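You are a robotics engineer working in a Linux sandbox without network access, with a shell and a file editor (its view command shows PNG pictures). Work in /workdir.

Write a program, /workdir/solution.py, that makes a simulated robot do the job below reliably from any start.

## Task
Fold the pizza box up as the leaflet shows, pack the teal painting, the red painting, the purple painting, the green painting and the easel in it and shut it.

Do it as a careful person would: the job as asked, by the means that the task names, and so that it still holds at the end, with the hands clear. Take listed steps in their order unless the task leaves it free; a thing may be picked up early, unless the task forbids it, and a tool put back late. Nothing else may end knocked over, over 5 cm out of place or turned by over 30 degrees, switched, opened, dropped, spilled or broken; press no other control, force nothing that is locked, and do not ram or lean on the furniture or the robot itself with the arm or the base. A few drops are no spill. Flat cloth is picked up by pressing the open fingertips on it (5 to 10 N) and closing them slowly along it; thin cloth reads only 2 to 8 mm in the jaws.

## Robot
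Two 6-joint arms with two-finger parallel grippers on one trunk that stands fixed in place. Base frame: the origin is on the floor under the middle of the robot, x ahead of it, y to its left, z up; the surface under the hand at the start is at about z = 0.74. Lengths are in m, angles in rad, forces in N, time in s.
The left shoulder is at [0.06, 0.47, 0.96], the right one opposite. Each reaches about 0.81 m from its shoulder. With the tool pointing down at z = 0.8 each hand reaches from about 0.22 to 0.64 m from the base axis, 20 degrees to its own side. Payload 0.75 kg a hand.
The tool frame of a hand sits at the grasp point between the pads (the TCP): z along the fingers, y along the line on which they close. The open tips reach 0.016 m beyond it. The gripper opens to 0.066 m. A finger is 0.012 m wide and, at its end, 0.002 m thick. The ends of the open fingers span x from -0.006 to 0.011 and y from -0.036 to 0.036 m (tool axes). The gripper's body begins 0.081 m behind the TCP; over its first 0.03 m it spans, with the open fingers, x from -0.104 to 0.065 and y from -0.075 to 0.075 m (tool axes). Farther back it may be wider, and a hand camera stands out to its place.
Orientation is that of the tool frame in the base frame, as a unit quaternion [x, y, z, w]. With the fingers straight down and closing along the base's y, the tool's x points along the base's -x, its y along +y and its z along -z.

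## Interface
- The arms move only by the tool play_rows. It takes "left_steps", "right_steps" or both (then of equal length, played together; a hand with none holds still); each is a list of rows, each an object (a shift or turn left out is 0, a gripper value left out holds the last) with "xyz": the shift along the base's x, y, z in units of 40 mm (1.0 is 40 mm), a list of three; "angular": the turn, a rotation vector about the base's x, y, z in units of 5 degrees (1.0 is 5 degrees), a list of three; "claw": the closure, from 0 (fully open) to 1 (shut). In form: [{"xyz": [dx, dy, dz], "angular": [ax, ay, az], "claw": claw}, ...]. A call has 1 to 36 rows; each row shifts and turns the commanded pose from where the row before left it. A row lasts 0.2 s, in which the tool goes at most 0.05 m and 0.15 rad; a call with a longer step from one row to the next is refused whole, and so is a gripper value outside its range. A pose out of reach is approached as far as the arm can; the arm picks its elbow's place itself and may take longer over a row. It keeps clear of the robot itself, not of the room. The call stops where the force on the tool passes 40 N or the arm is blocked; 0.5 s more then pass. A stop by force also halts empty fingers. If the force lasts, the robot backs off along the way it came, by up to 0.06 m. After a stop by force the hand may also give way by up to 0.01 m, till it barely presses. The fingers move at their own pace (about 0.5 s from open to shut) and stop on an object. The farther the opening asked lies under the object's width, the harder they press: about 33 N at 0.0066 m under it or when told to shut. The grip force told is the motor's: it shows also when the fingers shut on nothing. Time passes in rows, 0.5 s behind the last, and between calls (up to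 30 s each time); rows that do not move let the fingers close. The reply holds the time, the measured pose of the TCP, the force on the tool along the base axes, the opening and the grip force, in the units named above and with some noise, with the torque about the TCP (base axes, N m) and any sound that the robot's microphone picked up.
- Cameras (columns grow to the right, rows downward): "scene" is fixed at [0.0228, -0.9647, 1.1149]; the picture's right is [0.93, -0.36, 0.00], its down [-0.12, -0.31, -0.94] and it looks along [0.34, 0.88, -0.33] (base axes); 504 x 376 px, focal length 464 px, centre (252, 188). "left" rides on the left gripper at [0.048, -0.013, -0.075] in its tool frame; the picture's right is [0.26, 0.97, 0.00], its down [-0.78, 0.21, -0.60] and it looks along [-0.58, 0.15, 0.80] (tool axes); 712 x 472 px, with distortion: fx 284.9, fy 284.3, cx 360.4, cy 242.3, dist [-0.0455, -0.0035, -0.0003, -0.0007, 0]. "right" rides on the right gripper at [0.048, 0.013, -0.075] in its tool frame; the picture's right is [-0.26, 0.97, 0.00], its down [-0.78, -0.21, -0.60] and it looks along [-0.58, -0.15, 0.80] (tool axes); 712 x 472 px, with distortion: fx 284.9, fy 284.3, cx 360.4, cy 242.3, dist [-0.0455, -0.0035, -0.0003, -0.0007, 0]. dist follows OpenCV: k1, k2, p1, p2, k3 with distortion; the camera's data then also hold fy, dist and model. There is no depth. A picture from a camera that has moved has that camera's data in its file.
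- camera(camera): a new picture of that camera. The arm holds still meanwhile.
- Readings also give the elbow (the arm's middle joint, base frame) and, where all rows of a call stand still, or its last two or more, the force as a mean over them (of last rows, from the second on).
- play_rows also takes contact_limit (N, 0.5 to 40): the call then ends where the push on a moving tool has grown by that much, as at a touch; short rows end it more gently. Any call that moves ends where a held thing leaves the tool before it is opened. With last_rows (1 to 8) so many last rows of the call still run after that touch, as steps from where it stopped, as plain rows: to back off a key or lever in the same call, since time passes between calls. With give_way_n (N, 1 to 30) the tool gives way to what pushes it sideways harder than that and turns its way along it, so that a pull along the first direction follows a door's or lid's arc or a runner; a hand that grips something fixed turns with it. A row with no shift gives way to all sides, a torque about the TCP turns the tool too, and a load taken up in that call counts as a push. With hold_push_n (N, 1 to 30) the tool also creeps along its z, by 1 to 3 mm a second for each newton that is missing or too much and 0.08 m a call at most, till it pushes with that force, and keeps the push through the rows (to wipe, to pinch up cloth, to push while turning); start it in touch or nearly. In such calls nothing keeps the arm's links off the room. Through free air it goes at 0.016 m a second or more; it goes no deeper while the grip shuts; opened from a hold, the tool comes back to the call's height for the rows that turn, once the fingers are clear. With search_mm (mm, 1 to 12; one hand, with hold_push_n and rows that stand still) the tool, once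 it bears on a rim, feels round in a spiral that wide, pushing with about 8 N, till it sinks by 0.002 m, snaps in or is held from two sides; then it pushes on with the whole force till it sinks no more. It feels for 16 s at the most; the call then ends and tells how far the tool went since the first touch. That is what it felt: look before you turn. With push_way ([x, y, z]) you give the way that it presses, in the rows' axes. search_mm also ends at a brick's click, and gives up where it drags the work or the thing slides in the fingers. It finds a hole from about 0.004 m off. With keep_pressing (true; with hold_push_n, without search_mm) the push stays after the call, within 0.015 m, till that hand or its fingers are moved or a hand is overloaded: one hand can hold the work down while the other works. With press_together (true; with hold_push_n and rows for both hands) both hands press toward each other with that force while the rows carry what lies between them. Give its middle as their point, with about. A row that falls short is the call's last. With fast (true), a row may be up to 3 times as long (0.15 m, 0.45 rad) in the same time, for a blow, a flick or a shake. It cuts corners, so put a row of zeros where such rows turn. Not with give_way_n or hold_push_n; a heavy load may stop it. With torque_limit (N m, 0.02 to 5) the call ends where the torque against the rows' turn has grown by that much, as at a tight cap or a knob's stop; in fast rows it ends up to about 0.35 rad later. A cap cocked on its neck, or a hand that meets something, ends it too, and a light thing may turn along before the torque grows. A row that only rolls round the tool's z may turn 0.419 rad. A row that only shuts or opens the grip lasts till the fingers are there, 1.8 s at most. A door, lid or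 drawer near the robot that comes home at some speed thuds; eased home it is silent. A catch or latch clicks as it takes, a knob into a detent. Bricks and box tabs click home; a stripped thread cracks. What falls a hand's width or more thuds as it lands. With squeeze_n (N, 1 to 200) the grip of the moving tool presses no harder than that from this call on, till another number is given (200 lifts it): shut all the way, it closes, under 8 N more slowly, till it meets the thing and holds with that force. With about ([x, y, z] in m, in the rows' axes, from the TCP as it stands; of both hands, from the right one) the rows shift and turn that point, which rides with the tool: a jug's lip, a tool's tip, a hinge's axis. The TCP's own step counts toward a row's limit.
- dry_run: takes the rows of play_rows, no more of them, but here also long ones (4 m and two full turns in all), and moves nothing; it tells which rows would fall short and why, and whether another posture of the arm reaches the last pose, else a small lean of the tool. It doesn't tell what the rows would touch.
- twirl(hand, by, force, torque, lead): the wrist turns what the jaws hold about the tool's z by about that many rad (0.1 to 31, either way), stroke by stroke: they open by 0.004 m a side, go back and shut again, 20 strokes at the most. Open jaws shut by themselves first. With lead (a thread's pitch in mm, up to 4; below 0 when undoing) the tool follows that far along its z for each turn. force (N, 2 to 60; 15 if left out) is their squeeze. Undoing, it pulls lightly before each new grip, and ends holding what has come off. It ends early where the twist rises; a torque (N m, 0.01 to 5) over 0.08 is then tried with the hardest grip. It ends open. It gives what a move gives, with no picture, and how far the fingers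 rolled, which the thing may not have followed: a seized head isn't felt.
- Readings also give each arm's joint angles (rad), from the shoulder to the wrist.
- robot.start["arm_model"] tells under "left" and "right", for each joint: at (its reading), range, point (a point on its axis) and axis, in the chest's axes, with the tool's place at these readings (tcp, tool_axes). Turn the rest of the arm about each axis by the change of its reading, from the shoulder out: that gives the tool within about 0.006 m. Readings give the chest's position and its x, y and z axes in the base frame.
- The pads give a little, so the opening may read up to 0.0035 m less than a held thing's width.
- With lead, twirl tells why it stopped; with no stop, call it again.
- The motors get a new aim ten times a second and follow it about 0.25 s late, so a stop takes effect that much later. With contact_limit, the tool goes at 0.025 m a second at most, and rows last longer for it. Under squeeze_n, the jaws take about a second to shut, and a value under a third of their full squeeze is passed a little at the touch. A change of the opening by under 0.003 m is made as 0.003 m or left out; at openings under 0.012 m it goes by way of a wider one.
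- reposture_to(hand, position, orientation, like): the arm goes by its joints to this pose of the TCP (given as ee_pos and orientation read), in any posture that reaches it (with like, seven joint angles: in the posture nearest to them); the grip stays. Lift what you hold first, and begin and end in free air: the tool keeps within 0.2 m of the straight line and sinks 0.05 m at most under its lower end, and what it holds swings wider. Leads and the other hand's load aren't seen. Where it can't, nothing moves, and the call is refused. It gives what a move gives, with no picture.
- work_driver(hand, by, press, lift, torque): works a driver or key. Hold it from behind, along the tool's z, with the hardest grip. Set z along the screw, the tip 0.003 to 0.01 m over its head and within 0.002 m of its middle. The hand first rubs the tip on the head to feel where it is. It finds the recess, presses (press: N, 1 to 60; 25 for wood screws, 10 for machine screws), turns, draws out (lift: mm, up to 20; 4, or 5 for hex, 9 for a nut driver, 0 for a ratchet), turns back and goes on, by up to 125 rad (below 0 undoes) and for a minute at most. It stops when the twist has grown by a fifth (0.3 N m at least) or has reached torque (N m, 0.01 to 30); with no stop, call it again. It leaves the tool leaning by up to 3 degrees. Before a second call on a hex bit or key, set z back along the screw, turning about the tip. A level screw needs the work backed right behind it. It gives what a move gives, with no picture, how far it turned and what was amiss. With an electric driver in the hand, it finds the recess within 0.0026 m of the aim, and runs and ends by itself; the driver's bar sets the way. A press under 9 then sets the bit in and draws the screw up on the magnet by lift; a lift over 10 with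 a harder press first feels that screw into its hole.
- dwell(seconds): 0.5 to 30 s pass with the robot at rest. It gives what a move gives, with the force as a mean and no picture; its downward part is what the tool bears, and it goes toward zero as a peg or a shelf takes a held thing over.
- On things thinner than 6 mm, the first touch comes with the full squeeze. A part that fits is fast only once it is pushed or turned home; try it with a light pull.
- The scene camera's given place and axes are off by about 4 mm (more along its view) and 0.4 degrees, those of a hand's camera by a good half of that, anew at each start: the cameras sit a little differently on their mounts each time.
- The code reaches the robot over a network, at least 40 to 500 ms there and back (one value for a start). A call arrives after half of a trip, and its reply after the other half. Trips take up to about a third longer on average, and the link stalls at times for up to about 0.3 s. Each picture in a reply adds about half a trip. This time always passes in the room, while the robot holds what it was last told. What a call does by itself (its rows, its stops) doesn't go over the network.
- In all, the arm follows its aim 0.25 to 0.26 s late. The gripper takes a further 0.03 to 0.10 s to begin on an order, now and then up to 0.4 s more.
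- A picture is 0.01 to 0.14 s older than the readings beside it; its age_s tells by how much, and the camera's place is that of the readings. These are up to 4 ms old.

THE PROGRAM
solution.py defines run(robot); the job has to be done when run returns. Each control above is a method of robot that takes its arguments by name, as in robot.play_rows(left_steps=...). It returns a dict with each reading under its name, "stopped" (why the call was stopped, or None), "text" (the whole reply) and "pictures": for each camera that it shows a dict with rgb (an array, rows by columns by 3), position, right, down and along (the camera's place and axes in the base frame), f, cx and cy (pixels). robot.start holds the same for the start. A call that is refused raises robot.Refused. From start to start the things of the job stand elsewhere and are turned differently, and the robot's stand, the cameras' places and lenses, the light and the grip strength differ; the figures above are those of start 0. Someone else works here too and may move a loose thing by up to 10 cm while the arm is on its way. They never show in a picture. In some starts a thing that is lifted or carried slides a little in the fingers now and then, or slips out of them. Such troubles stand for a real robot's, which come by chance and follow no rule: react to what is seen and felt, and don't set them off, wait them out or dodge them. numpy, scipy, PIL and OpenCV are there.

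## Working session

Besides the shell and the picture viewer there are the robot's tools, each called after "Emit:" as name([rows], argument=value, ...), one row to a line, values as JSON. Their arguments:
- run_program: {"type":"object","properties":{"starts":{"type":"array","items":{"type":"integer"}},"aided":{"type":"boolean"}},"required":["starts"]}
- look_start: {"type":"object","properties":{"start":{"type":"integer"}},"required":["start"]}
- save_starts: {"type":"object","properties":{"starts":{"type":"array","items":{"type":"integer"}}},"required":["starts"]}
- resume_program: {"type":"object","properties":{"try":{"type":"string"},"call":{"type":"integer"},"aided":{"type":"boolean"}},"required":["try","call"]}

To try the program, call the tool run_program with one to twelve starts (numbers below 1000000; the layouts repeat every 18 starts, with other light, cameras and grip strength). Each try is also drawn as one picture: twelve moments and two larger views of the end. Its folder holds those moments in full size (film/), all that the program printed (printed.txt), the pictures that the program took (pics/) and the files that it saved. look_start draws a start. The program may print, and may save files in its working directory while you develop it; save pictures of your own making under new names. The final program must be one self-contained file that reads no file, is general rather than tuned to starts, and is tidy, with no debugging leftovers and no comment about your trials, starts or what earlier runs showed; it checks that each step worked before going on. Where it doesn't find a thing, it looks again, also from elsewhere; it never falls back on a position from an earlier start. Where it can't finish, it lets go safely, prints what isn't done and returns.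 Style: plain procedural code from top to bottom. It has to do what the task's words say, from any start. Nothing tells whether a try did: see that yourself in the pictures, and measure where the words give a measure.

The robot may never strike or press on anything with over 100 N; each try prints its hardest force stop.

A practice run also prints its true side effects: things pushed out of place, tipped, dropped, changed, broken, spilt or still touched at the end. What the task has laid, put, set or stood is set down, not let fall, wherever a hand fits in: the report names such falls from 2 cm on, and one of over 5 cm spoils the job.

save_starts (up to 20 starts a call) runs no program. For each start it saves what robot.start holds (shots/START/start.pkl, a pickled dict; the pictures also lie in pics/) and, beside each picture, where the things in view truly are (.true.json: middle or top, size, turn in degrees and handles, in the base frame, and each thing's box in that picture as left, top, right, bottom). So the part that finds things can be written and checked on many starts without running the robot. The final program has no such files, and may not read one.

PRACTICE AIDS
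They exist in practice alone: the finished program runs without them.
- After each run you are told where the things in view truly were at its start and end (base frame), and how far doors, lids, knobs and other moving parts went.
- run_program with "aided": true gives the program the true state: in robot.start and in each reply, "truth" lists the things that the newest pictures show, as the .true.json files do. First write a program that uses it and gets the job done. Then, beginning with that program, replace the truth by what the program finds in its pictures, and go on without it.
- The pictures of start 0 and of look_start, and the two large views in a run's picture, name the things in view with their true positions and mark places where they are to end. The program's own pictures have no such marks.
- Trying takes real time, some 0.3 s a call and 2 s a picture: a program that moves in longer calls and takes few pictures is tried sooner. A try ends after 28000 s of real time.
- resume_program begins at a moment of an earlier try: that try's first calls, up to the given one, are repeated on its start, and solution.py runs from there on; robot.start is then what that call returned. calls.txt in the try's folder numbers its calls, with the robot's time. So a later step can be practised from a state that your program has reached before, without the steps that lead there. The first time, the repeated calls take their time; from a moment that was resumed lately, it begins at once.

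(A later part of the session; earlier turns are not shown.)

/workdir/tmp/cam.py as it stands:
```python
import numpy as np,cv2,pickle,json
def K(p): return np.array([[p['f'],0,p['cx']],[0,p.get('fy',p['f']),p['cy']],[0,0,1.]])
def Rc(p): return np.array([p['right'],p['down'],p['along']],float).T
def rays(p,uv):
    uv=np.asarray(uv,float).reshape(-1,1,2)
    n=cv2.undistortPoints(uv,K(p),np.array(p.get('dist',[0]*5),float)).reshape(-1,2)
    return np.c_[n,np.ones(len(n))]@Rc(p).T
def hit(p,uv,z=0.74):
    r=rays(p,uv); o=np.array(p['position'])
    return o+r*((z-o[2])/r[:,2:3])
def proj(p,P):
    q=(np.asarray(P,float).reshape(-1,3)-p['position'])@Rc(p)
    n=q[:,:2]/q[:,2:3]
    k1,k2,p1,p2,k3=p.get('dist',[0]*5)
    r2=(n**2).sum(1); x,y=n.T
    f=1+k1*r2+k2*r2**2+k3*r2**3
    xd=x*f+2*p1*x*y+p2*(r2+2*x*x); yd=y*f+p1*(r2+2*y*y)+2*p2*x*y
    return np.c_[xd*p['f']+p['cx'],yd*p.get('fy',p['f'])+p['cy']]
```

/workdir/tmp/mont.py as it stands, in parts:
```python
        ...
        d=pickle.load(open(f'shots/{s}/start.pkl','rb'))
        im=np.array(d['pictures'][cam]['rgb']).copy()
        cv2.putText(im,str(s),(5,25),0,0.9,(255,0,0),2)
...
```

View /workdir/tmp/a.png

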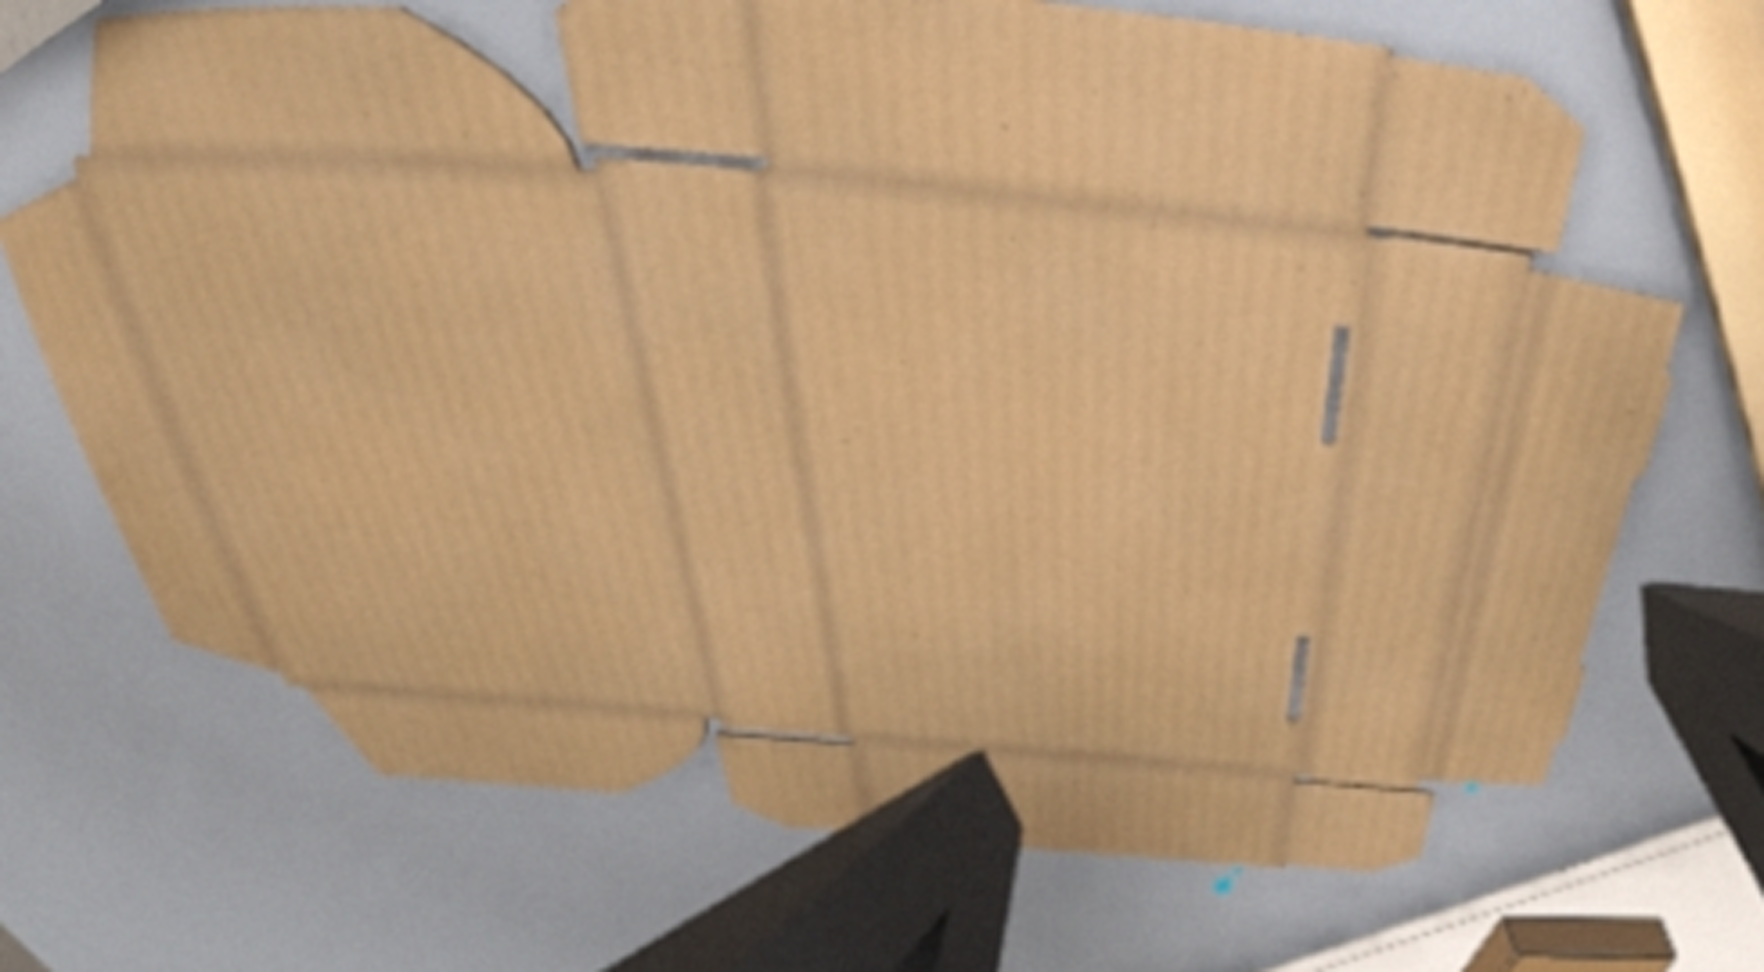

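```bash
cd /workdir; cat > tmp/rect.py <<'E'
import sys; sys.path.insert(0,'tmp')
from cam import *
from PIL import Image
from scipy.optimize import least_squares
from scipy.spatial.transform import Rotation as Rot
np.set_printoptions(suppress=True,precision=4,linewidth=200)
d=pickle.load(open('shots/6/start.pkl','rb')); p=dict(d['pictures']['right'])
T=[t for t in json.load(open('shots/6/pics/000_right.true.json'))['things'] if t['name']=='pizza box'][0]
y=np.radians(T['yaw']-180); Rb=Rot.from_euler('z',y).as_matrix(); c=np.array(T['centre']); c[2]=0.74
W=lambda P:(np.asarray(P)/1000)@Rb.T+c
pts=np.array([[-96.5,91.5,3],[96.5,91.5,3],[-96.5,-91.5,3],[96.5,-91.5,3],[-93.3,-139.6,3],[93.3,-139.6,3]])
uv=(np.array([[1367,233],[1299,778],[764,172],[848,738],[600,172],[712,718]])+0.5)/3.6-0.5
def mk(x):
    q=dict(p); R=Rot.from_rotvec(x[:3]).as_matrix()@Rc(p); q['right'],q['down'],q['along']=R.T; q['position']=p['position']+x[3:]; return q
s=least_squares(lambda x:(proj(mk(x),W(pts))-uv).ravel(),np.zeros(6))
print(np.degrees(s.x[:3]),s.x[3:],s.fun)
q=mk(s.x)
S=3
Y,X=np.meshgrid(np.arange(-370,210,1/S),np.arange(-160,160,1/S))
m=proj(q,W(np.c_[X.ravel(),Y.ravel(),0*X.ravel()+3])).reshape(*X.shape,2).astype(np.float32)
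o=cv2.remap(p['rgb'],m[...,0],m[...,1],cv2.INTER_CUBIC)
for yy in range(-350,201,50):
    cv2.line(o,((yy+370)*S,0),((yy+370)*S,2000),(0,0,255),1); cv2.putText(o,str(yy),((yy+370)*S,15),0,0.5,(255,0,0))
for xx in range(-150,151,50):
    cv2.line(o,(0,(xx+160)*S),(3000,(xx+160)*S),(0,0,255),1); cv2.putText(o,str(xx),(0,(xx+160)*S),0,0.5,(255,0,0))
Image.fromarray(o).save('tmp/a.png')
E
python3 tmp/rect.py
```

```text
[2.1059 0.7046 2.8012] [ 0.0081 -0.0025  0.005 ] [-0.1127  0.6965 -0.1006 -0.5515 -0.9403 -0.6323 -1.4748  0.2297  0.7564 -0.6889  1.9231  1.1085]
```

View /workdir/tmp/a.png

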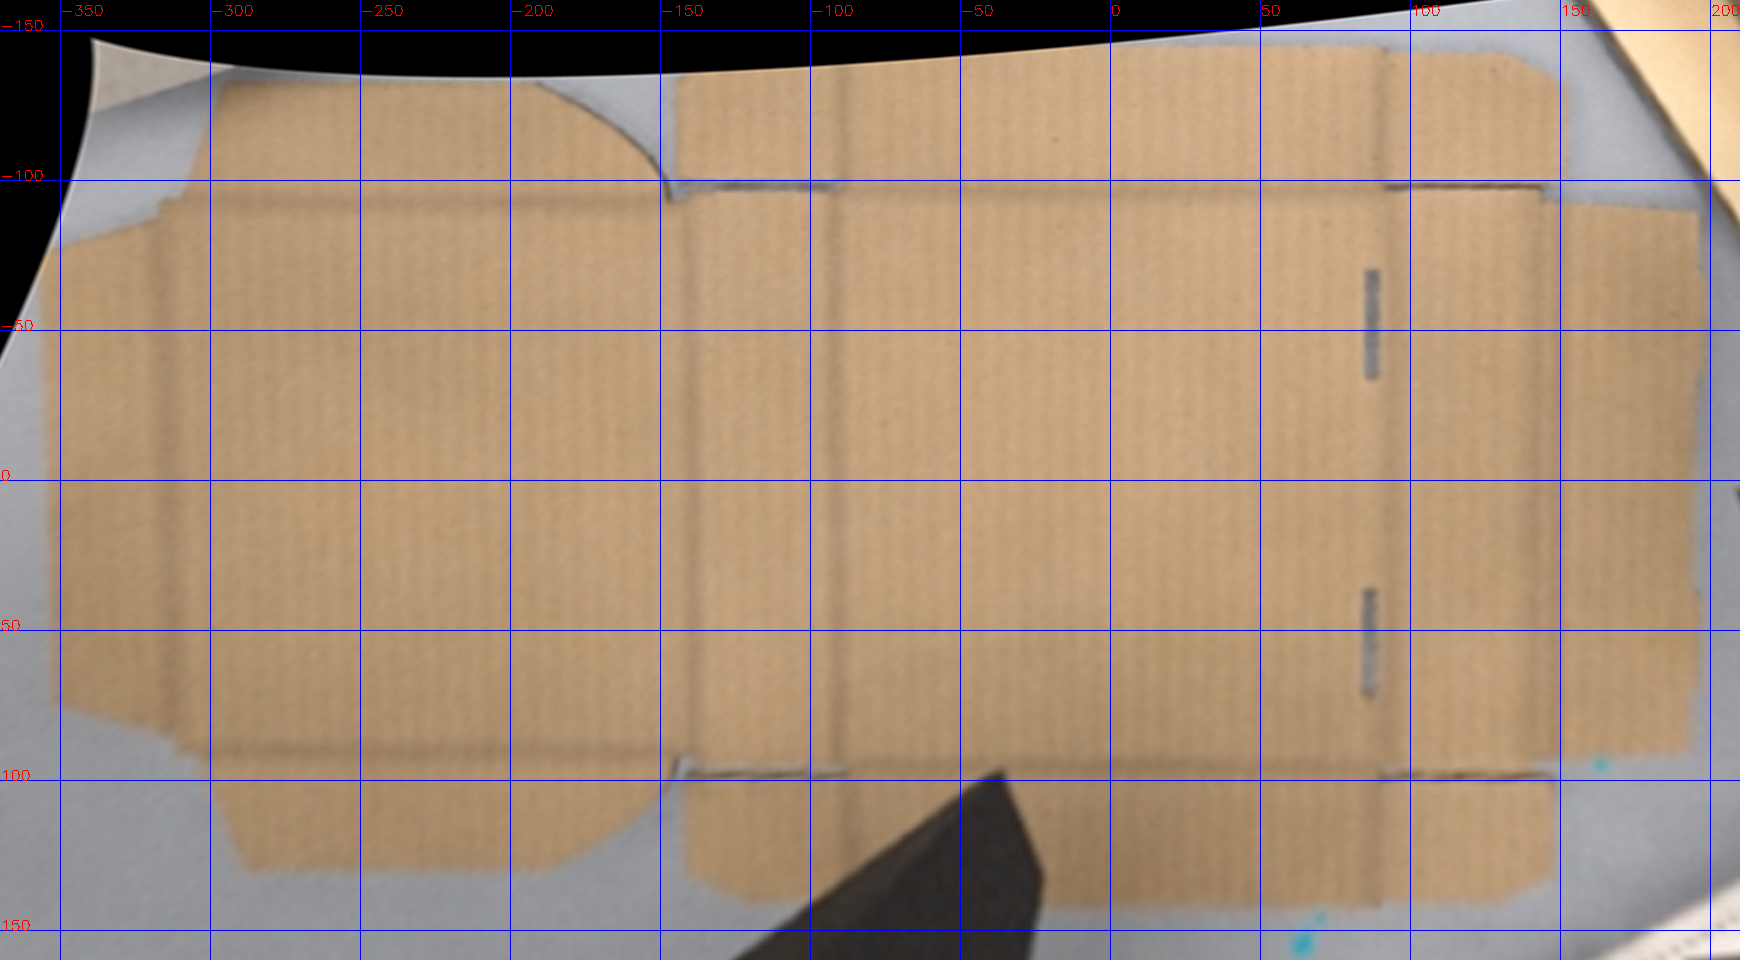

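```bash
cd /workdir; mkdir -p dev; cat > dev/kin.py <<'E'
import numpy as np
from scipy.spatial.transform import Rotation as Rot
JO=[0,1,3,4,5,6]
def rv(v): return Rot.from_rotvec(v).as_matrix()
def logR(R): return Rot.from_matrix(R).as_rotvec()
def axis_rot(a,t):
    x,y,z=a; c=np.cos(t); s=np.sin(t); C=1-c
    return np.array([[c+x*x*C,x*y*C-z*s,x*z*C+y*s],[y*x*C+z*s,c+y*y*C,y*z*C-x*s],[z*x*C-y*s,z*y*C+x*s,c+z*z*C]])
def mkarm(start,h):
    m=start['arm_model'][h]; C=np.array(start['chest axes']).T; o=np.array(start['chest position'])
    ax=np.array(m['axis'])[JO]@C.T; ax/=np.linalg.norm(ax,axis=1)[:,None]
    U,_,V=np.linalg.svd(C@np.array(m['tool_axes']).T)
    return dict(at=np.array(m['at'])[JO],rng=np.array(m['range'])[JO],pt=np.array(m['point'])[JO]@C.T+o,ax=ax,tcp=C@m['tcp']+o,R=U@V)
def fk(A,q,jac=False):
    R=np.eye(3); t=np.zeros(3); P=[];X=[]
    for i in range(6):
        P.append(R@A['pt'][i]+t); X.append(R@A['ax'][i])
        Ri=axis_rot(A['ax'][i],q[i]-A['at'][i]); t=t+R@(A['pt'][i]-Ri@A['pt'][i]); R=R@Ri
    p=R@A['tcp']+t; Rt=R@A['R']
    if not jac: return p,Rt
    P=np.array(P);X=np.array(X)
    return p,Rt,np.vstack([np.cross(X,p-P).T,X.T]),P
def ik(A,p,R,q):
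    q=np.array(q,float)
    for _ in range(40):
        p0,R0,J,_=fk(A,q,True); e=np.r_[p-p0,logR(R@R0.T)]
        if np.abs(e).max()<1e-6: break
        dq=np.linalg.solve(J.T@J+1e-6*np.eye(6),J.T@e); dq*=min(1,0.3/np.abs(dq).max())
        q=np.clip(q+dq,A['rng'][:,0],A['rng'][:,1])
    return q,np.abs(e).max()
def rq(r,h): return np.array(r[h+'_joint angles'])[JO]
def rpose(r,h): return np.array(r[h+'_ee_pos']),Rot.from_quat(r[h+'_orientation']).as_matrix()
DOWN=np.diag([-1.,1,-1])
def eul(s,*a): return Rot.from_euler(s,a if len(a)>1 else a[0],degrees=True).as_matrix()
E
cat > dev/e1.py <<'E'
import pickle
LOG=[]
def run(robot):
    st=robot.start
    cmd={h:rpose(st,h) for h in('left','right')}
    LOG.append(('start',st))
    def go(h,p,R,claw=None,step=0.03,**kw):
        p0,R0=cmd[h]; d=np.array(p)-p0; w=logR(R@R0.T)
        n=int(max(1,np.ceil(np.linalg.norm(d)/step),np.ceil(np.linalg.norm(w)/0.12)))
        row={'xyz':list(d/n/0.04),'angular':list(np.degrees(w)/n/5)}
        if claw is not None: row['claw']=claw
        r=robot.play_rows(**{h+'_steps':[row]*n},**kw)
        cmd[h]=(np.array(p),R)
        LOG.append(('move',h,cmd[h],r))
        if r['stopped']: print(r['text'])
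        return r
    def cam(c):
        r=robot.camera(camera=c); LOG.append(('cam',c,r)); return r
    rng=np.random.default_rng(1)
    b=[t for t in st['truth'] if t['name']=='pizza box'][0]['centre']
    go('left',[0.35,0.35,1.0],DOWN)
    for i in range(22):
        p=np.array([b[0]+rng.uniform(-.06,.06),b[1]+rng.uniform(-.12,.12),rng.uniform(0.84,0.96)])
        R=eul('zxy',rng.uniform(-100,100),rng.uniform(-25,35),rng.uniform(-35,15))@DOWN
        go('right',p,R,claw=[0,0,0.5,1][i%4]); cam('right')
        if i%3==0:
            for k in range(4):
                p=p+rng.normal(size=3)*0.003*(k+1); go('right',p,R)
            LOG.append(('move','right',cmd['right'],robot.dwell(seconds=2)))
            cam('right')
    go('right',[0.35,-0.45,1.0],DOWN)
    for i in range(12):
        p=np.array([b[0]+rng.uniform(-.06,.0),b[1]+rng.uniform(.12,.2),rng.uniform(0.84,0.94)])
        R=eul('zxy',rng.uniform(-110,-20),rng.uniform(-35,-10),rng.uniform(-15,5))@DOWN
        go('left',p,R,claw=[0,0,0.5,1][i%4]); cam('left')
    cam('scene')
    pickle.dump(LOG,open('log.pkl','wb'))
E
cat dev/kin.py dev/e1.py > solution.py
```

```text
(no output)
```

Emit:
run_program(starts=[16,1], aided=true)

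```text
start 16: the program ran to its end; ended at 150 s after 119 calls; force stops 0; side effects: none; picture: runs/003_start16/film.png
truly, at the start (base frame, m): pizza box middle [0.383, -0.211, 0.741], turned -171.0 degrees; teal painting middle [0.462, 0.14, 0.757], turned -74.0 degrees; pizza box inside top [0.384, -0.213, 0.743], turned -171.0 degrees; red painting middle [0.487, 0.054, 0.757], turned -73.0 degrees; purple painting middle [0.553, 0.167, 0.757], turned -75.0 degrees; green painting middle [0.579, 0.081, 0.757], turned -72.0 degrees; easel middle [0.657, 0.151, 0.758], turned -74.0 degrees; pizza box front wall middle [0.366, -0.097, 0.741], turned to -0.0 degrees (shut 90.0, open 0.0); pizza box wall top middle [0.362, -0.07, 0.741], turned to -0.0 degrees (shut 90.0, open 0.0); pizza box left side middle [0.503, -0.193, 0.741], turned to 0.0 degrees (shut 90.0, open 0.0); pizza box right side middle [0.264, -0.23, 0.741], turned to 0.0 degrees (shut 90.0, open 0.0); pizza box inner wall middle [0.358, -0.043, 0.741], turned to 0.0 degrees (shut 90.0, open 0.0); pizza box back wall middle [0.401, -0.326, 0.741], turned to -0.0 degrees (shut 90.0, open 0.0); pizza box left front ear middle [0.485, -0.077, 0.741], turned to -0.0 degrees (shut 90.0, open 0.0); pizza box right front ear middle [0.246, -0.114, 0.741], turned to -0.0 degrees (shut 90.0, open 0.0); pizza box left back ear middle [0.52, -0.307, 0.741], turned to 0.0 degrees (shut 90.0, open 0.0)
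truly, at the end (base frame, m): pizza box middle [0.383, -0.211, 0.741], turned -171.0 degrees; teal painting middle [0.462, 0.14, 0.757], turned -74.0 degrees; pizza box inside top [0.384, -0.213, 0.743], turned -171.0 degrees; red painting middle [0.487, 0.054, 0.757], turned -73.0 degrees; purple painting middle [0.553, 0.167, 0.757], turned -75.0 degrees; green painting middle [0.579, 0.081, 0.757], turned -72.0 degrees; easel middle [0.657, 0.151, 0.758], turned -74.0 degrees; pizza box wall top middle [0.362, -0.07, 0.741], turned to -0.0 degrees (shut 90.0, open 0.0); pizza box inner wall middle [0.358, -0.043, 0.741], turned to 0.0 degrees (shut 90.0, open 0.0); pizza box front wall middle [0.366, -0.097, 0.741], turned to -0.0 degrees (shut 90.0, open 0.0); pizza box left front ear middle [0.485, -0.077, 0.741], turned to -0.0 degrees (shut 90.0, open 0.0); pizza box right front ear middle [0.246, -0.114, 0.741], turned to -0.0 degrees (shut 90.0, open 0.0); pizza box left side middle [0.503, -0.193, 0.741], turned to 0.0 degrees (shut 90.0, open 0.0); pizza box right side middle [0.264, -0.23, 0.741], turned to 0.0 degrees (shut 90.0, open 0.0); pizza box right lid wing middle [0.309, -0.455, 0.741], turned to 0.0 degrees (shut 90.0, open 0.0); pizza box lid middle [0.418, -0.435, 0.741], turned to 0.0 degrees (shut 90.0, open 0.0)
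truly, parts that move: pizza box front wall turns from 90 (shut) to 0 (open) degrees: -0 at the start, -0 to -0 on the way, -0 at the end; pizza box wall top turns from 90 (shut) to 0 (open) degrees: -0 at the start, -0 to -0 on the way, -0 at the end; pizza box left side turns from 90 (shut) to 0 (open) degrees: 0 at the start, 0 to 0 on the way, 0 at the end; pizza box right side turns from 90 (shut) to 0 (open) degrees: 0 at the start, 0 to 0 on the way, 0 at the end; pizza box inner wall turns from 90 (shut) to 0 (open) degrees: 0 at the start, 0 to 0 on the way, 0 at the end; pizza box back wall turns from 90 (shut) to 0 (open) degrees: -0 at the start, -0 to -0 on the way, -0 at the end; pizza box left front ear turns from 90 (shut) to 0 (open) degrees: -0 at the start, -0 to -0 on the way, -0 at the end; pizza box right front ear turns from 90 (shut) to 0 (open) degrees: -0 at the start, -0 to -0 on the way, -0 at the end

start 1: the program ran to its end; ended at 136 s after 119 calls; force stops 0; side effects: none; picture: runs/003_start1/film.png
truly, at the start (base frame, m): pizza box middle [0.442, -0.183, 0.741], turned -162.0 degrees; teal painting middle [0.546, 0.261, 0.757], turned 122.0 degrees; pizza box inside top [0.443, -0.185, 0.743], turned -162.0 degrees; red painting middle [0.499, 0.337, 0.757], turned 122.0 degrees; purple painting middle [0.465, 0.211, 0.757], turned 120.0 degrees; green painting middle [0.418, 0.288, 0.757], turned 124.0 degrees; easel middle [0.361, 0.199, 0.758], turned 122.0 degrees; mini painting board middle [0.442, 0.249, 0.744], turned 122.0 degrees; pizza box right front ear middle [0.291, -0.109, 0.741], turned to -0.0 degrees (shut 90.0, open 0.0); pizza box inner wall middle [0.389, -0.022, 0.741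], turned to 0.0 degrees (shut 90.0, open 0.0); pizza box wall top middle [0.397, -0.047, 0.741], turned to -0.0 degrees (shut 90.0, open 0.0); pizza box front wall middle [0.406, -0.073, 0.741], turned to -0.0 degrees (shut 90.0, open 0.0); pizza box right side middle [0.327, -0.221, 0.741], turned to 0.0 degrees (shut 90.0, open 0.0); pizza box left front ear middle [0.52, -0.034, 0.741], turned to -0.0 degrees (shut 90.0, open 0.0); pizza box left side middle [0.557, -0.145, 0.741], turned to 0.0 degrees (shut 90.0, open 0.0); pizza box right back ear middle [0.364, -0.33, 0.741], turned to 0.0 degrees (shut 90.0, open 0.0)
truly, at the end (base frame, m): pizza box middle [0.442, -0.183, 0.741], turned -162.0 degrees; teal painting middle [0.546, 0.261, 0.757], turned 122.0 degrees; pizza box inside top [0.443, -0.185, 0.743], turned -162.0 degrees; red painting middle [0.499, 0.337, 0.757], turned 122.0 degrees; purple painting middle [0.465, 0.211, 0.757], turned 120.0 degrees; green painting middle [0.418, 0.288, 0.757], turned 124.0 degrees; easel middle [0.361, 0.199, 0.758], turned 122.0 degrees; pizza box wall top middle [0.397, -0.047, 0.741], turned to -0.0 degrees (shut 90.0, open 0.0); pizza box inner wall middle [0.389, -0.022, 0.741], turned to 0.0 degrees (shut 90.0, open 0.0); pizza box front wall middle [0.406, -0.073, 0.741], turned to -0.0 degrees (shut 90.0, open 0.0); pizza box left front ear middle [0.52, -0.034, 0.741], turned to -0.0 degrees (shut 90.0, open 0.0); pizza box left side middle [0.557, -0.145, 0.741], turned to 0.0 degrees (shut 90.0, open 0.0); pizza box right front ear middle [0.291, -0.109, 0.741], turned to -0.0 degrees (shut 90.0, open 0.0); pizza box right side middle [0.327, -0.221, 0.741], turned to 0.0 degrees (shut 90.0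, open 0.0); pizza box right lid wing middle [0.409, -0.436, 0.741], turned to 0.0 degrees (shut 90.0, open 0.0); pizza box right back ear middle [0.364, -0.33, 0.741], turned to 0.0 degrees (shut 90.0, open 0.0)
truly, parts that move: pizza box right front ear turns from 90 (shut) to 0 (open) degrees: -0 at the start, -0 to -0 on the way, -0 at the end; pizza box inner wall turns from 90 (shut) to 0 (open) degrees: 0 at the start, 0 to 0 on the way, 0 at the end; pizza box wall top turns from 90 (shut) to 0 (open) degrees: -0 at the start, -0 to -0 on the way, -0 at the end; pizza box front wall turns from 90 (shut) to 0 (open) degrees: -0 at the start, -0 to -0 on the way, -0 at the end; pizza box right side turns from 90 (shut) to 0 (open) degrees: 0 at the start, 0 to 0 on the way, 0 at the end; pizza box left front ear turns from 90 (shut) to 0 (open) degrees: -0 at the start, -0 to -0 on the way, -0 at the end; pizza box left side turns from 90 (shut) to 0 (open) degrees: 0 at the start, 0 to 0 on the way, 0 at the end; pizza box right back ear turns from 90 (shut) to 0 (open) degrees: 0 at the start, 0 to 0 on the way, 0 at the end
```

```bash
cd /workdir; python3 - <<'E'
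import sys,pickle; sys.path.insert(0,'dev')
from kin import *
np.set_printoptions(suppress=True,precision=1,linewidth=220)
for run in('003_start16','003_start1'):
  L=pickle.load(open(f'runs/{run}/log.pkl','rb'))
  st=L[0][1]; A={h:mkarm(st,h) for h in('left','right')}; prev={h:rq(st,h) for h in A}
  k=0;E=[]
  for e in L[1:]:
    if e[0]!='move': continue
    _,h,(p,R),r=e; q=rq(r,h); qc,err=ik(A[h],p,R,q); pm,Rm=rpose(r,h); pf,Rf=fk(A[h],q)
    k+=1; E.append(np.r_[(pf-pm)*1e3,np.degrees(logR(Rf@Rm.T))])
    if k<(26 if run=='003_start16' else 12): print(h[0],'dq',np.round((qc-prev[h])*1e3).astype(int),'lag',(qc-q)*1e3,'pos',(pm-p)*1e3,'F',r[h+'_ft_force'],'%.4f'%err if err>1e-4 else '')
    prev[h]=qc
  print(np.std(E,0)*10,np.abs(E).max(0))
E
```

```text
l dq [-486 -255  512    0 -269 -482] lag [ -2.  -12.9   8.5  -2.7  -4.2  -5.2] pos [ 1.4 -2.  -1.8] F [7.9, -3.2, 2.3] 
r dq [  207   287    55  -296  -387 -1204] lag [ 10.9   9.6   8.2 -31.5 -22.   25.8] pos [-0.1 -2.   5.4] F [-1.3, -1.2, 3.5] 
r dq [ 5  0 -4  1  5  3] lag [ 12.8   5.5   4.4 -28.9 -15.9  29.2] pos [-0.1 -2.6  2.7] F [-4.1, -7.6, 0.8] 
r dq [ -3  -1 -10   2  10  -6] lag [ 10.    4.2  -1.4 -27.2  -9.   24.8] pos [-2.  -3.  -0.1] F [-4.0, -5.8, -0.6] 
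r dq [ 10  -9  32  -4 -19  17] lag [ 12.6  -4.6  10.3 -28.9 -18.4  31.7] pos [-0.  -2.3 -0.9] F [3.0, 4.3, 0.8] 
r dq [-12  19 -21   0  -1 -12] lag [  7.8   7.5  -3.7 -28.4 -15.7  26.7] pos [-3.1 -3.   1.5] F [-5.1, -7.3, 1.1] 
r dq [0 0 0 0 0 0] lag [  7.8   5.5   0.3 -28.4 -15.7  26.7] pos [-2.6 -2.6  1.6] F [-3.9, -6.4, 1.8] 
r dq [-443 -391  342  485  263 1686] lag [-17.7  -9.3   7.8  16.6  -9.5 -15.1] pos [-1.9  2.3 -1.7] F [8.9, 4.7, -1.1] 
r dq [ 203  652 -979 -242  493  231] lag [ -6.7 -12.5  27.2   4.8 -15.3  -1.5] pos [-0.1  3.6  1.4] F [-10.1, -8.0, -0.6] 
r dq [ -377  -633  1013   327  -607 -2175] lag [  1.9 -15.6   9.1 -17.4 -14.   -4. ] pos [-1.   2.5 -1.9] F [8.3, 3.8, -2.7] 
r dq [ -5  11   2   1 -12  -9] lag [  1.4  -0.2   7.2 -16.8 -22.7   0.1] pos [-2.8  2.4  3. ] F [4.6, 1.0, 1.8] 
r dq [  1  15   6   2 -20  -5] lag [  2.2  10.7  11.4 -15.5 -25.2  -0.3] pos [-1.2  2.5  7.9] F [0.1, 0.5, 3.6] 
r dq [  4  -3  37   4 -34  -7] lag [  5.8   6.5  12.8 -15.  -28.    4.8] pos [-0.7  1.1  6.5] F [2.4, 0.8, 2.4] 
r dq [ 4 -3  2  1 -1  4] lag [  9.7   3.7  11.3 -16.5 -25.6   8.4] pos [0.  0.1 5.4] F [1.9, 0.7, 1.2] 
r dq [0 0 0 0 0 0] lag [  9.7   3.7  10.3 -16.5 -25.6   8.4] pos [-0.3  0.1  5. ] F [2.2, 0.0, 1.6] 
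r dq [ 571  285 -557 -356  387  645] lag [  4.4   1.1   8.7 -19.2  -9.9   5.6] pos [-1.6  1.7  2.9] F [-6.3, -7.0, -2.5] 
r dq [ -651  -696   950   659  -724 -1316] lag [  2.  -15.8  20.4  -1.4 -28.6   2.8] pos [0.9 1.4 0.7] F [7.8, 1.4, -1.5] 
r dq [ -20   -6  125   80 -241  296] lag [  4.6  -2.1  14.4  -1.6 -35.7   6.2] pos [-1.4  2.1  2.7] F [7.6, 1.4, -0.7] 
r dq [  4  -9   0 -11   5  16] lag [  8.9  -5.6  14.3  -8.2 -30.2   5.9] pos [-0.1  1.   1.6] F [5.5, 1.8, -2.8] 
r dq [ 17 -49  16 -35  18  54] lag [  6.8  -5.2  20.4  -7.6 -26.2   2.3] pos [2.  1.7 3.8] F [6.2, 2.6, -2.4] 
r dq [-29 -31   1 -13  38  -4] lag [ -2.8   0.2  11.9  -8.2 -22.8  -1.5] pos [-0.7  3.5  3.2] F [6.7, 2.7, -2.8] 
r dq [ 43  29  -9  -2 -36  32] lag [ -0.   10.1   2.4 -10.5 -26.1   4.1] pos [-3.9  2.2  3. ] F [-4.2, -3.4, 0.9] 
r dq [0 0 0 0 0 0] lag [ -0.    8.1   2.4  -8.5 -24.1   4.1] pos [-3.4  2.2  3.1] F [-3.6, -1.9, 0.8] 
r dq [ 503  531 -616 -627  -92 2615] lag [ -9.9   9.    1.6  38.3 -19.6 -38.6] pos [-2.4 -1.3  3.1] F [-6.1, -6.0, -0.4] 
r dq [-275 -236  183 -235  350  222] lag [-12.4 -13.3  13.4  14.4 -18.1 -17.3] pos [-0.2  2.7 -1.2] F [8.0, 4.1, -1.4] 
[2.9 2.8 3.  0.6 0.7 0.6] [1.  0.9 0.9 0.2 0.2 0.1]
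l dq [-322 -279  353   -2  -88 -319] lag [-4.1 -9.7  7.7 -2.7 -5.7 -8.9] pos [ 0.5 -2.3 -0.3] F [7.5, -3.1, 1.3] 
r dq [ -189   314   116  -276  -500 -1650] lag [  4.8   4.6   9.1 -30.1 -30.1  16.9] pos [-3.8 -1.5  3.9] F [-1.3, -0.4, 3.5] 
r dq [ 4  0 -4  0  5  3] lag [  9.2   3.7   5.2 -29.9 -25.2  20. ] pos [-2.1 -3.3  2.3] F [-2.7, -4.9, 0.5] 
r dq [ -2   1 -13   1  11  -6] lag [  6.8   4.7  -1.2 -28.7 -25.   16.2] pos [-4.3 -3.7  0.4] F [-8.4, -10.1, 0.3] 
r dq [  8 -16  44  -3 -25  16] lag [  8.8 -10.8  13.8 -29.8 -29.4  21.2] pos [-2.5 -3.2 -4.1] F [6.1, 6.8, 0.5] 
r dq [-10  23 -31   1   5 -12] lag [  4.8   8.4  -7.2 -28.6 -24.4  16.2] pos [-6.4 -3.4  0.9] F [-8.7, -9.8, 0.5] 
r dq [0 0 0 0 0 0] lag [  4.8   6.4  -4.2 -28.6 -24.4  16.2] pos [-5.6 -3.   0.7] F [-7.3, -9.3, 0.6] 
r dq [-393 -388  406  457  220 1805] lag [ -3.4  -3.  -11.3   6.2   7.3   0.8] pos [-1.9 -1.2 -4.2] F [10.1, 5.2, 0.2] 
r dq [  185   705 -1181  -247   614   180] lag [ 19.5 -26.3  62.9 -34.4 -28.8  13.2] pos [-18.8 -19.7   4.1] F [-6.4, -5.0, -0.1] 0.0252
r dq [ -333  -691  1218   331  -732 -2091] lag [ 33.1  10.3 -32.5 -14.8 -75.1  33.8] pos [-17.  -16.6  -0. ] F [10.2, 3.9, -2.5] 
r dq [ -5  10   1   0 -10  -8] lag [ 32.3  22.6 -34.2 -14.6 -81.   35.3] pos [-18.8 -17.    4.9] F [6.5, 3.0, 0.7] 
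[3.  3.2 3.2 0.6 0.6 0.7] [0.7 0.8 0.8 0.2 0.2 0.2]
```

```bash
cd /workdir; cat > tmp/lag.py <<'E'
import sys,pickle; sys.path.insert(0,'dev')
from kin import *
from scipy.optimize import least_squares
np.set_printoptions(suppress=True,precision=2,linewidth=220)
L=pickle.load(open(f'runs/003_start16/log.pkl','rb'))
st=L[0][1]
for h in('right','left'):
  A=mkarm(st,h)
  D=[e for e in L[1:] if e[0]=='move' and e[1]==h]
  p0,R0=rpose(st,h)
  def lags(x):
    o=[];T=[];Q=[]
    for _,_,(p,R),r in D:
        q=rq(r,h); pm,Rm=rpose(r,h)
        J=fk(A,q,True)[2]
        e=np.r_[p+x[:3]-pm,logR(R@R0.T@DOWN@Rm.T)]
        o.append(np.linalg.solve(J,e)); T.append(J.T@np.r_[r[h+'_ft_force'],r[h+'_torque']]); Q.append(ik(A,p+x[:3],R@R0.T@DOWN,q)[0])
    return np.array(o),np.array(T),np.array(Q)
  def res(x):
    o,T,Q=lags(x); return ((o+T*x[3:9]-x[9:15])*1e3).ravel()
  s=least_squares(res,np.zeros(15),loss='soft_l1',x_scale=1e-3)
  print(h,s.x*1e3,s.fun.reshape(-1,6).std(0))
  o,T,Q=lags(s.x)
  dq=np.diff(np.vstack([rq(st,h),Q]),axis=0)
  for i in range(min(len(o),30 if h=='right' else 8)): print(np.round(dq[i]*1e3).astype(int),np.round(o[i]*1e3,1),-T[i])
E
python3 tmp/lag.py
```

```text
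right [ 0.8   2.33  6.42  2.85  8.04  2.66  2.34 -0.88  3.35 -0.3  -7.95 -8.66 -3.16 -2.75  7.8 ] [ 4.41 10.36  5.52  8.77  5.46  8.58]
[  203   281    39  -280  -372 -1215] [  8.1   3.2  -7.1 -13.3  -7.1  14.9] [ 0.01  1.28  0.16 -0.01 -0.59 -0.04]
[ 5  0 -4  0  5  4] [  8.8   1.  -13.2 -12.2   1.7  18.8] [ 0.94 -0.25 -2.34  0.01 -1.51 -0.04]
[ -3  -1 -10   2  10  -6] [  5.7  -1.2 -19.7 -10.1   5.   13.2] [ 0.38 -0.7  -2.16 -0.18 -1.12 -0.04]
[ 10  -9  32  -3 -20  16] [  8.4 -11.7  -4.4 -12.9  -4.6  19.2] [-0.18  0.63  1.65  0.05  0.74 -0.02]
[-12  19 -21   1  -1 -12] [  3.9   1.7 -19.2 -11.2  -0.6  13.2] [ 0.59 -0.58 -2.8  -0.19 -1.96 -0.05]
[0 0 0 0 0 0] [  4.1   1.1 -17.9 -10.7   0.7  13.1] [ 0.75 -0.1  -2.14 -0.07 -1.7  -0.06]
[-431 -395  346  462  258 1716] [ -8.5 -20.7  -3.2   8.4  -1.5   3.1] [ 0.43 -0.18  2.8   0.03  1.9   0.02]
[ 201  661 -988 -243  498  219] [ -1.8 -14.2   7.5  -3.2  -3.7   6.3] [-0.16 -0.84 -2.7  -0.24 -2.23  0.01]
[ -384  -639  1022   346  -604 -2177] [  0.8 -20.7  -4.3  -6.1   2.8   1.7] [ 0.26 -0.27  2.61 -0.24  2.14 -0.01]
[ -5  11   2   1 -12  -9] [-0.6 -6.6 -5.9 -5.2 -6.2  6.1] [ 0.32  0.58  1.68 -0.03  0.56  0.04]
[  1  14   7   2 -20  -6] [ 0.6  3.7 -1.4 -4.7 -8.8  4.8] [-0.24  1.04  0.68 -0.17 -0.35  0.  ]
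[  4  -4  38   4 -34  -7] [  4.   -1.2   0.2  -3.1 -10.5   9.6] [ 0.02  0.79  1.22 -0.11  0.19  0.06]
[ 4 -3  2  1 -1  4] [ 8.5 -3.  -1.9 -5.7 -6.4 14.6] [-0.04  0.29  0.71 -0.03  0.08  0.05]
[0 0 0 0 0 0] [ 7.9 -5.2 -0.5 -4.7 -9.3 13.3] [0.25 0.46 0.85 0.09 0.13 0.05]
[ 570  289 -562 -359  382  642] [ 1.1 -3.  -8.3 -9.6  2.2  8.1] [-0.18 -1.14 -2.86 -0.26 -1.41  0.01]
[ -650  -695   949   655  -711 -1308] [  2.3 -20.5   3.8   4.4  -5.3  15.5] [ 0.89 -0.28  2.15 -0.12  1.56  0.01]
[ -20  -12  130   78 -245  297] [  4.9 -12.7   3.3   0.2 -18.6  18.7] [ 0.51 -0.09  2.27 -0.16  1.1   0.07]
[  4  -9   0 -10   5  15] [  9.  -16.3   1.4  -6.8 -11.5  18. ] [ 0.29 -0.66  1.09 -0.18  0.83 -0.05]
[ 17 -48  15 -34  18  53] [  6.2 -14.2   5.5  -4.6  -5.9  11.8] [ 0.32 -0.38  1.61 -0.27  1.18 -0.06]
[-28 -30   0 -12  38  -4] [-3.6 -8.4 -2.4 -3.  -0.5  7.3] [ 0.33 -0.48  1.61 -0.28  1.26 -0.06]
[ 43  29  -9  -2 -37  31] [ -1.7   1.4 -11.4  -2.1  -4.3   9.3] [ 0.19 -0.1  -1.59  0.36 -0.89  0.01]
[0 0 0 0 0 0] [  0.6   0.2 -11.   -8.3  -4.1  16.3] [-0.12 -0.08 -1.28  0.16 -0.83 -0.02]
[ 512  534 -615 -660 -102 2644] [ -1.6   3.1 -10.7   9.8  -9.7  -1.3] [-0.04 -0.28 -2.58  0.01 -1.26  0.05]
[-271 -237  182 -221  356  207] [ -2.1 -19.1   0.   -0.5  -1.5   3.3] [-0.26 -0.11  2.66  0.08  1.9  -0.05]
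[121 165 -38 -81  66 739] [ -3.6   2.8 -12.3   3.8  -3.1   0.9] [ 0.86 -0.36 -2.5  -0.13 -1.29 -0.04]
[ 10 -16  23  -2  -3  13] [ -2.  -14.1  -2.6   5.6  -8.    1.1] [-0.4  -0.09  2.16  0.1   1.33 -0.01]
[ 19  -9  28  -6 -12  27] [ -1.7 -18.3  -0.3   3.7 -14.    3. ] [-0.46 -0.71  2.19  0.02  1.47 -0.04]
[-16   5 -30   7  20 -26] [-11.5 -13.8 -17.2   9.8  -4.8  -7.8] [-0.55 -1.73 -1.13 -0.34  0.32  0.04]
[-14  59 -45  -3 -17  -7] [ -6.4   9.5 -21.6   5.4  -9.8  -2.3] [ 0.08 -0.07 -2.04 -0.34 -1.46 -0.05]
[0 0 0 0 0 0] [ -6.5   5.  -14.8   5.4 -10.   -3.6] [ 0.11 -0.49 -2.24 -0.35 -1.31 -0.03]
left [-10.56   2.77   0.4   -0.71   9.69   3.35  35.84  -1.18 -17.25  16.48 -39.01  45.73  -8.74 -34.87   8.53] [ 6.23 14.73 17.86 12.3  13.1  22.79]
[-486 -298  555    9 -282 -481] [ -3.2 -57.2  54.5   6.1 -19.3  -2.6] [ 0.05  0.18  2.72  0.1   1.48 -0.02]
[  673  1087 -1288   161    73  -545] [ 15.9 -58.3  97.2  -5.2 -57.4   5.7] [-0.5  -1.51 -3.46  0.13 -3.38  0.01]
[ -90 -432  800  156 -832  396] [ 11.4 -61.5  60.3   8.2 -41.    8. ] [-0.07 -1.33  2.15 -0.06  1.58  0.09]
[  96  173 -265 -156  192 -817] [ 19.  -33.6  49.9 -12.1 -34.6  16.9] [-0.58 -0.4  -2.86 -0.07 -1.95 -0.06]
[ -60 -202  371  269 -198  276] [ 14.3 -50.3  45.4  10.7 -35.7   7. ] [ 0.97 -1.25  2.12  0.06  1.6   0.05]
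[  14  214 -289 -155   46 -808] [ 17.1 -22.2  35.7  -6.  -38.1   8.8] [-0.29 -0.63 -2.95  0.06 -1.77 -0.07]
[ -63 -112   27  219  207  390] [ 14.2 -62.7  59.    4.8 -38.6   6.5] [ 0.52 -1.03  2.07 -0.04  2.04  0.08]
[ 165   28 -110 -464    1 1036] [ 18.2 -24.8  32.5 -17.  -24.5  30.2] [ 0.77 -0.49 -2.96  0.18 -1.98 -0.05]
```

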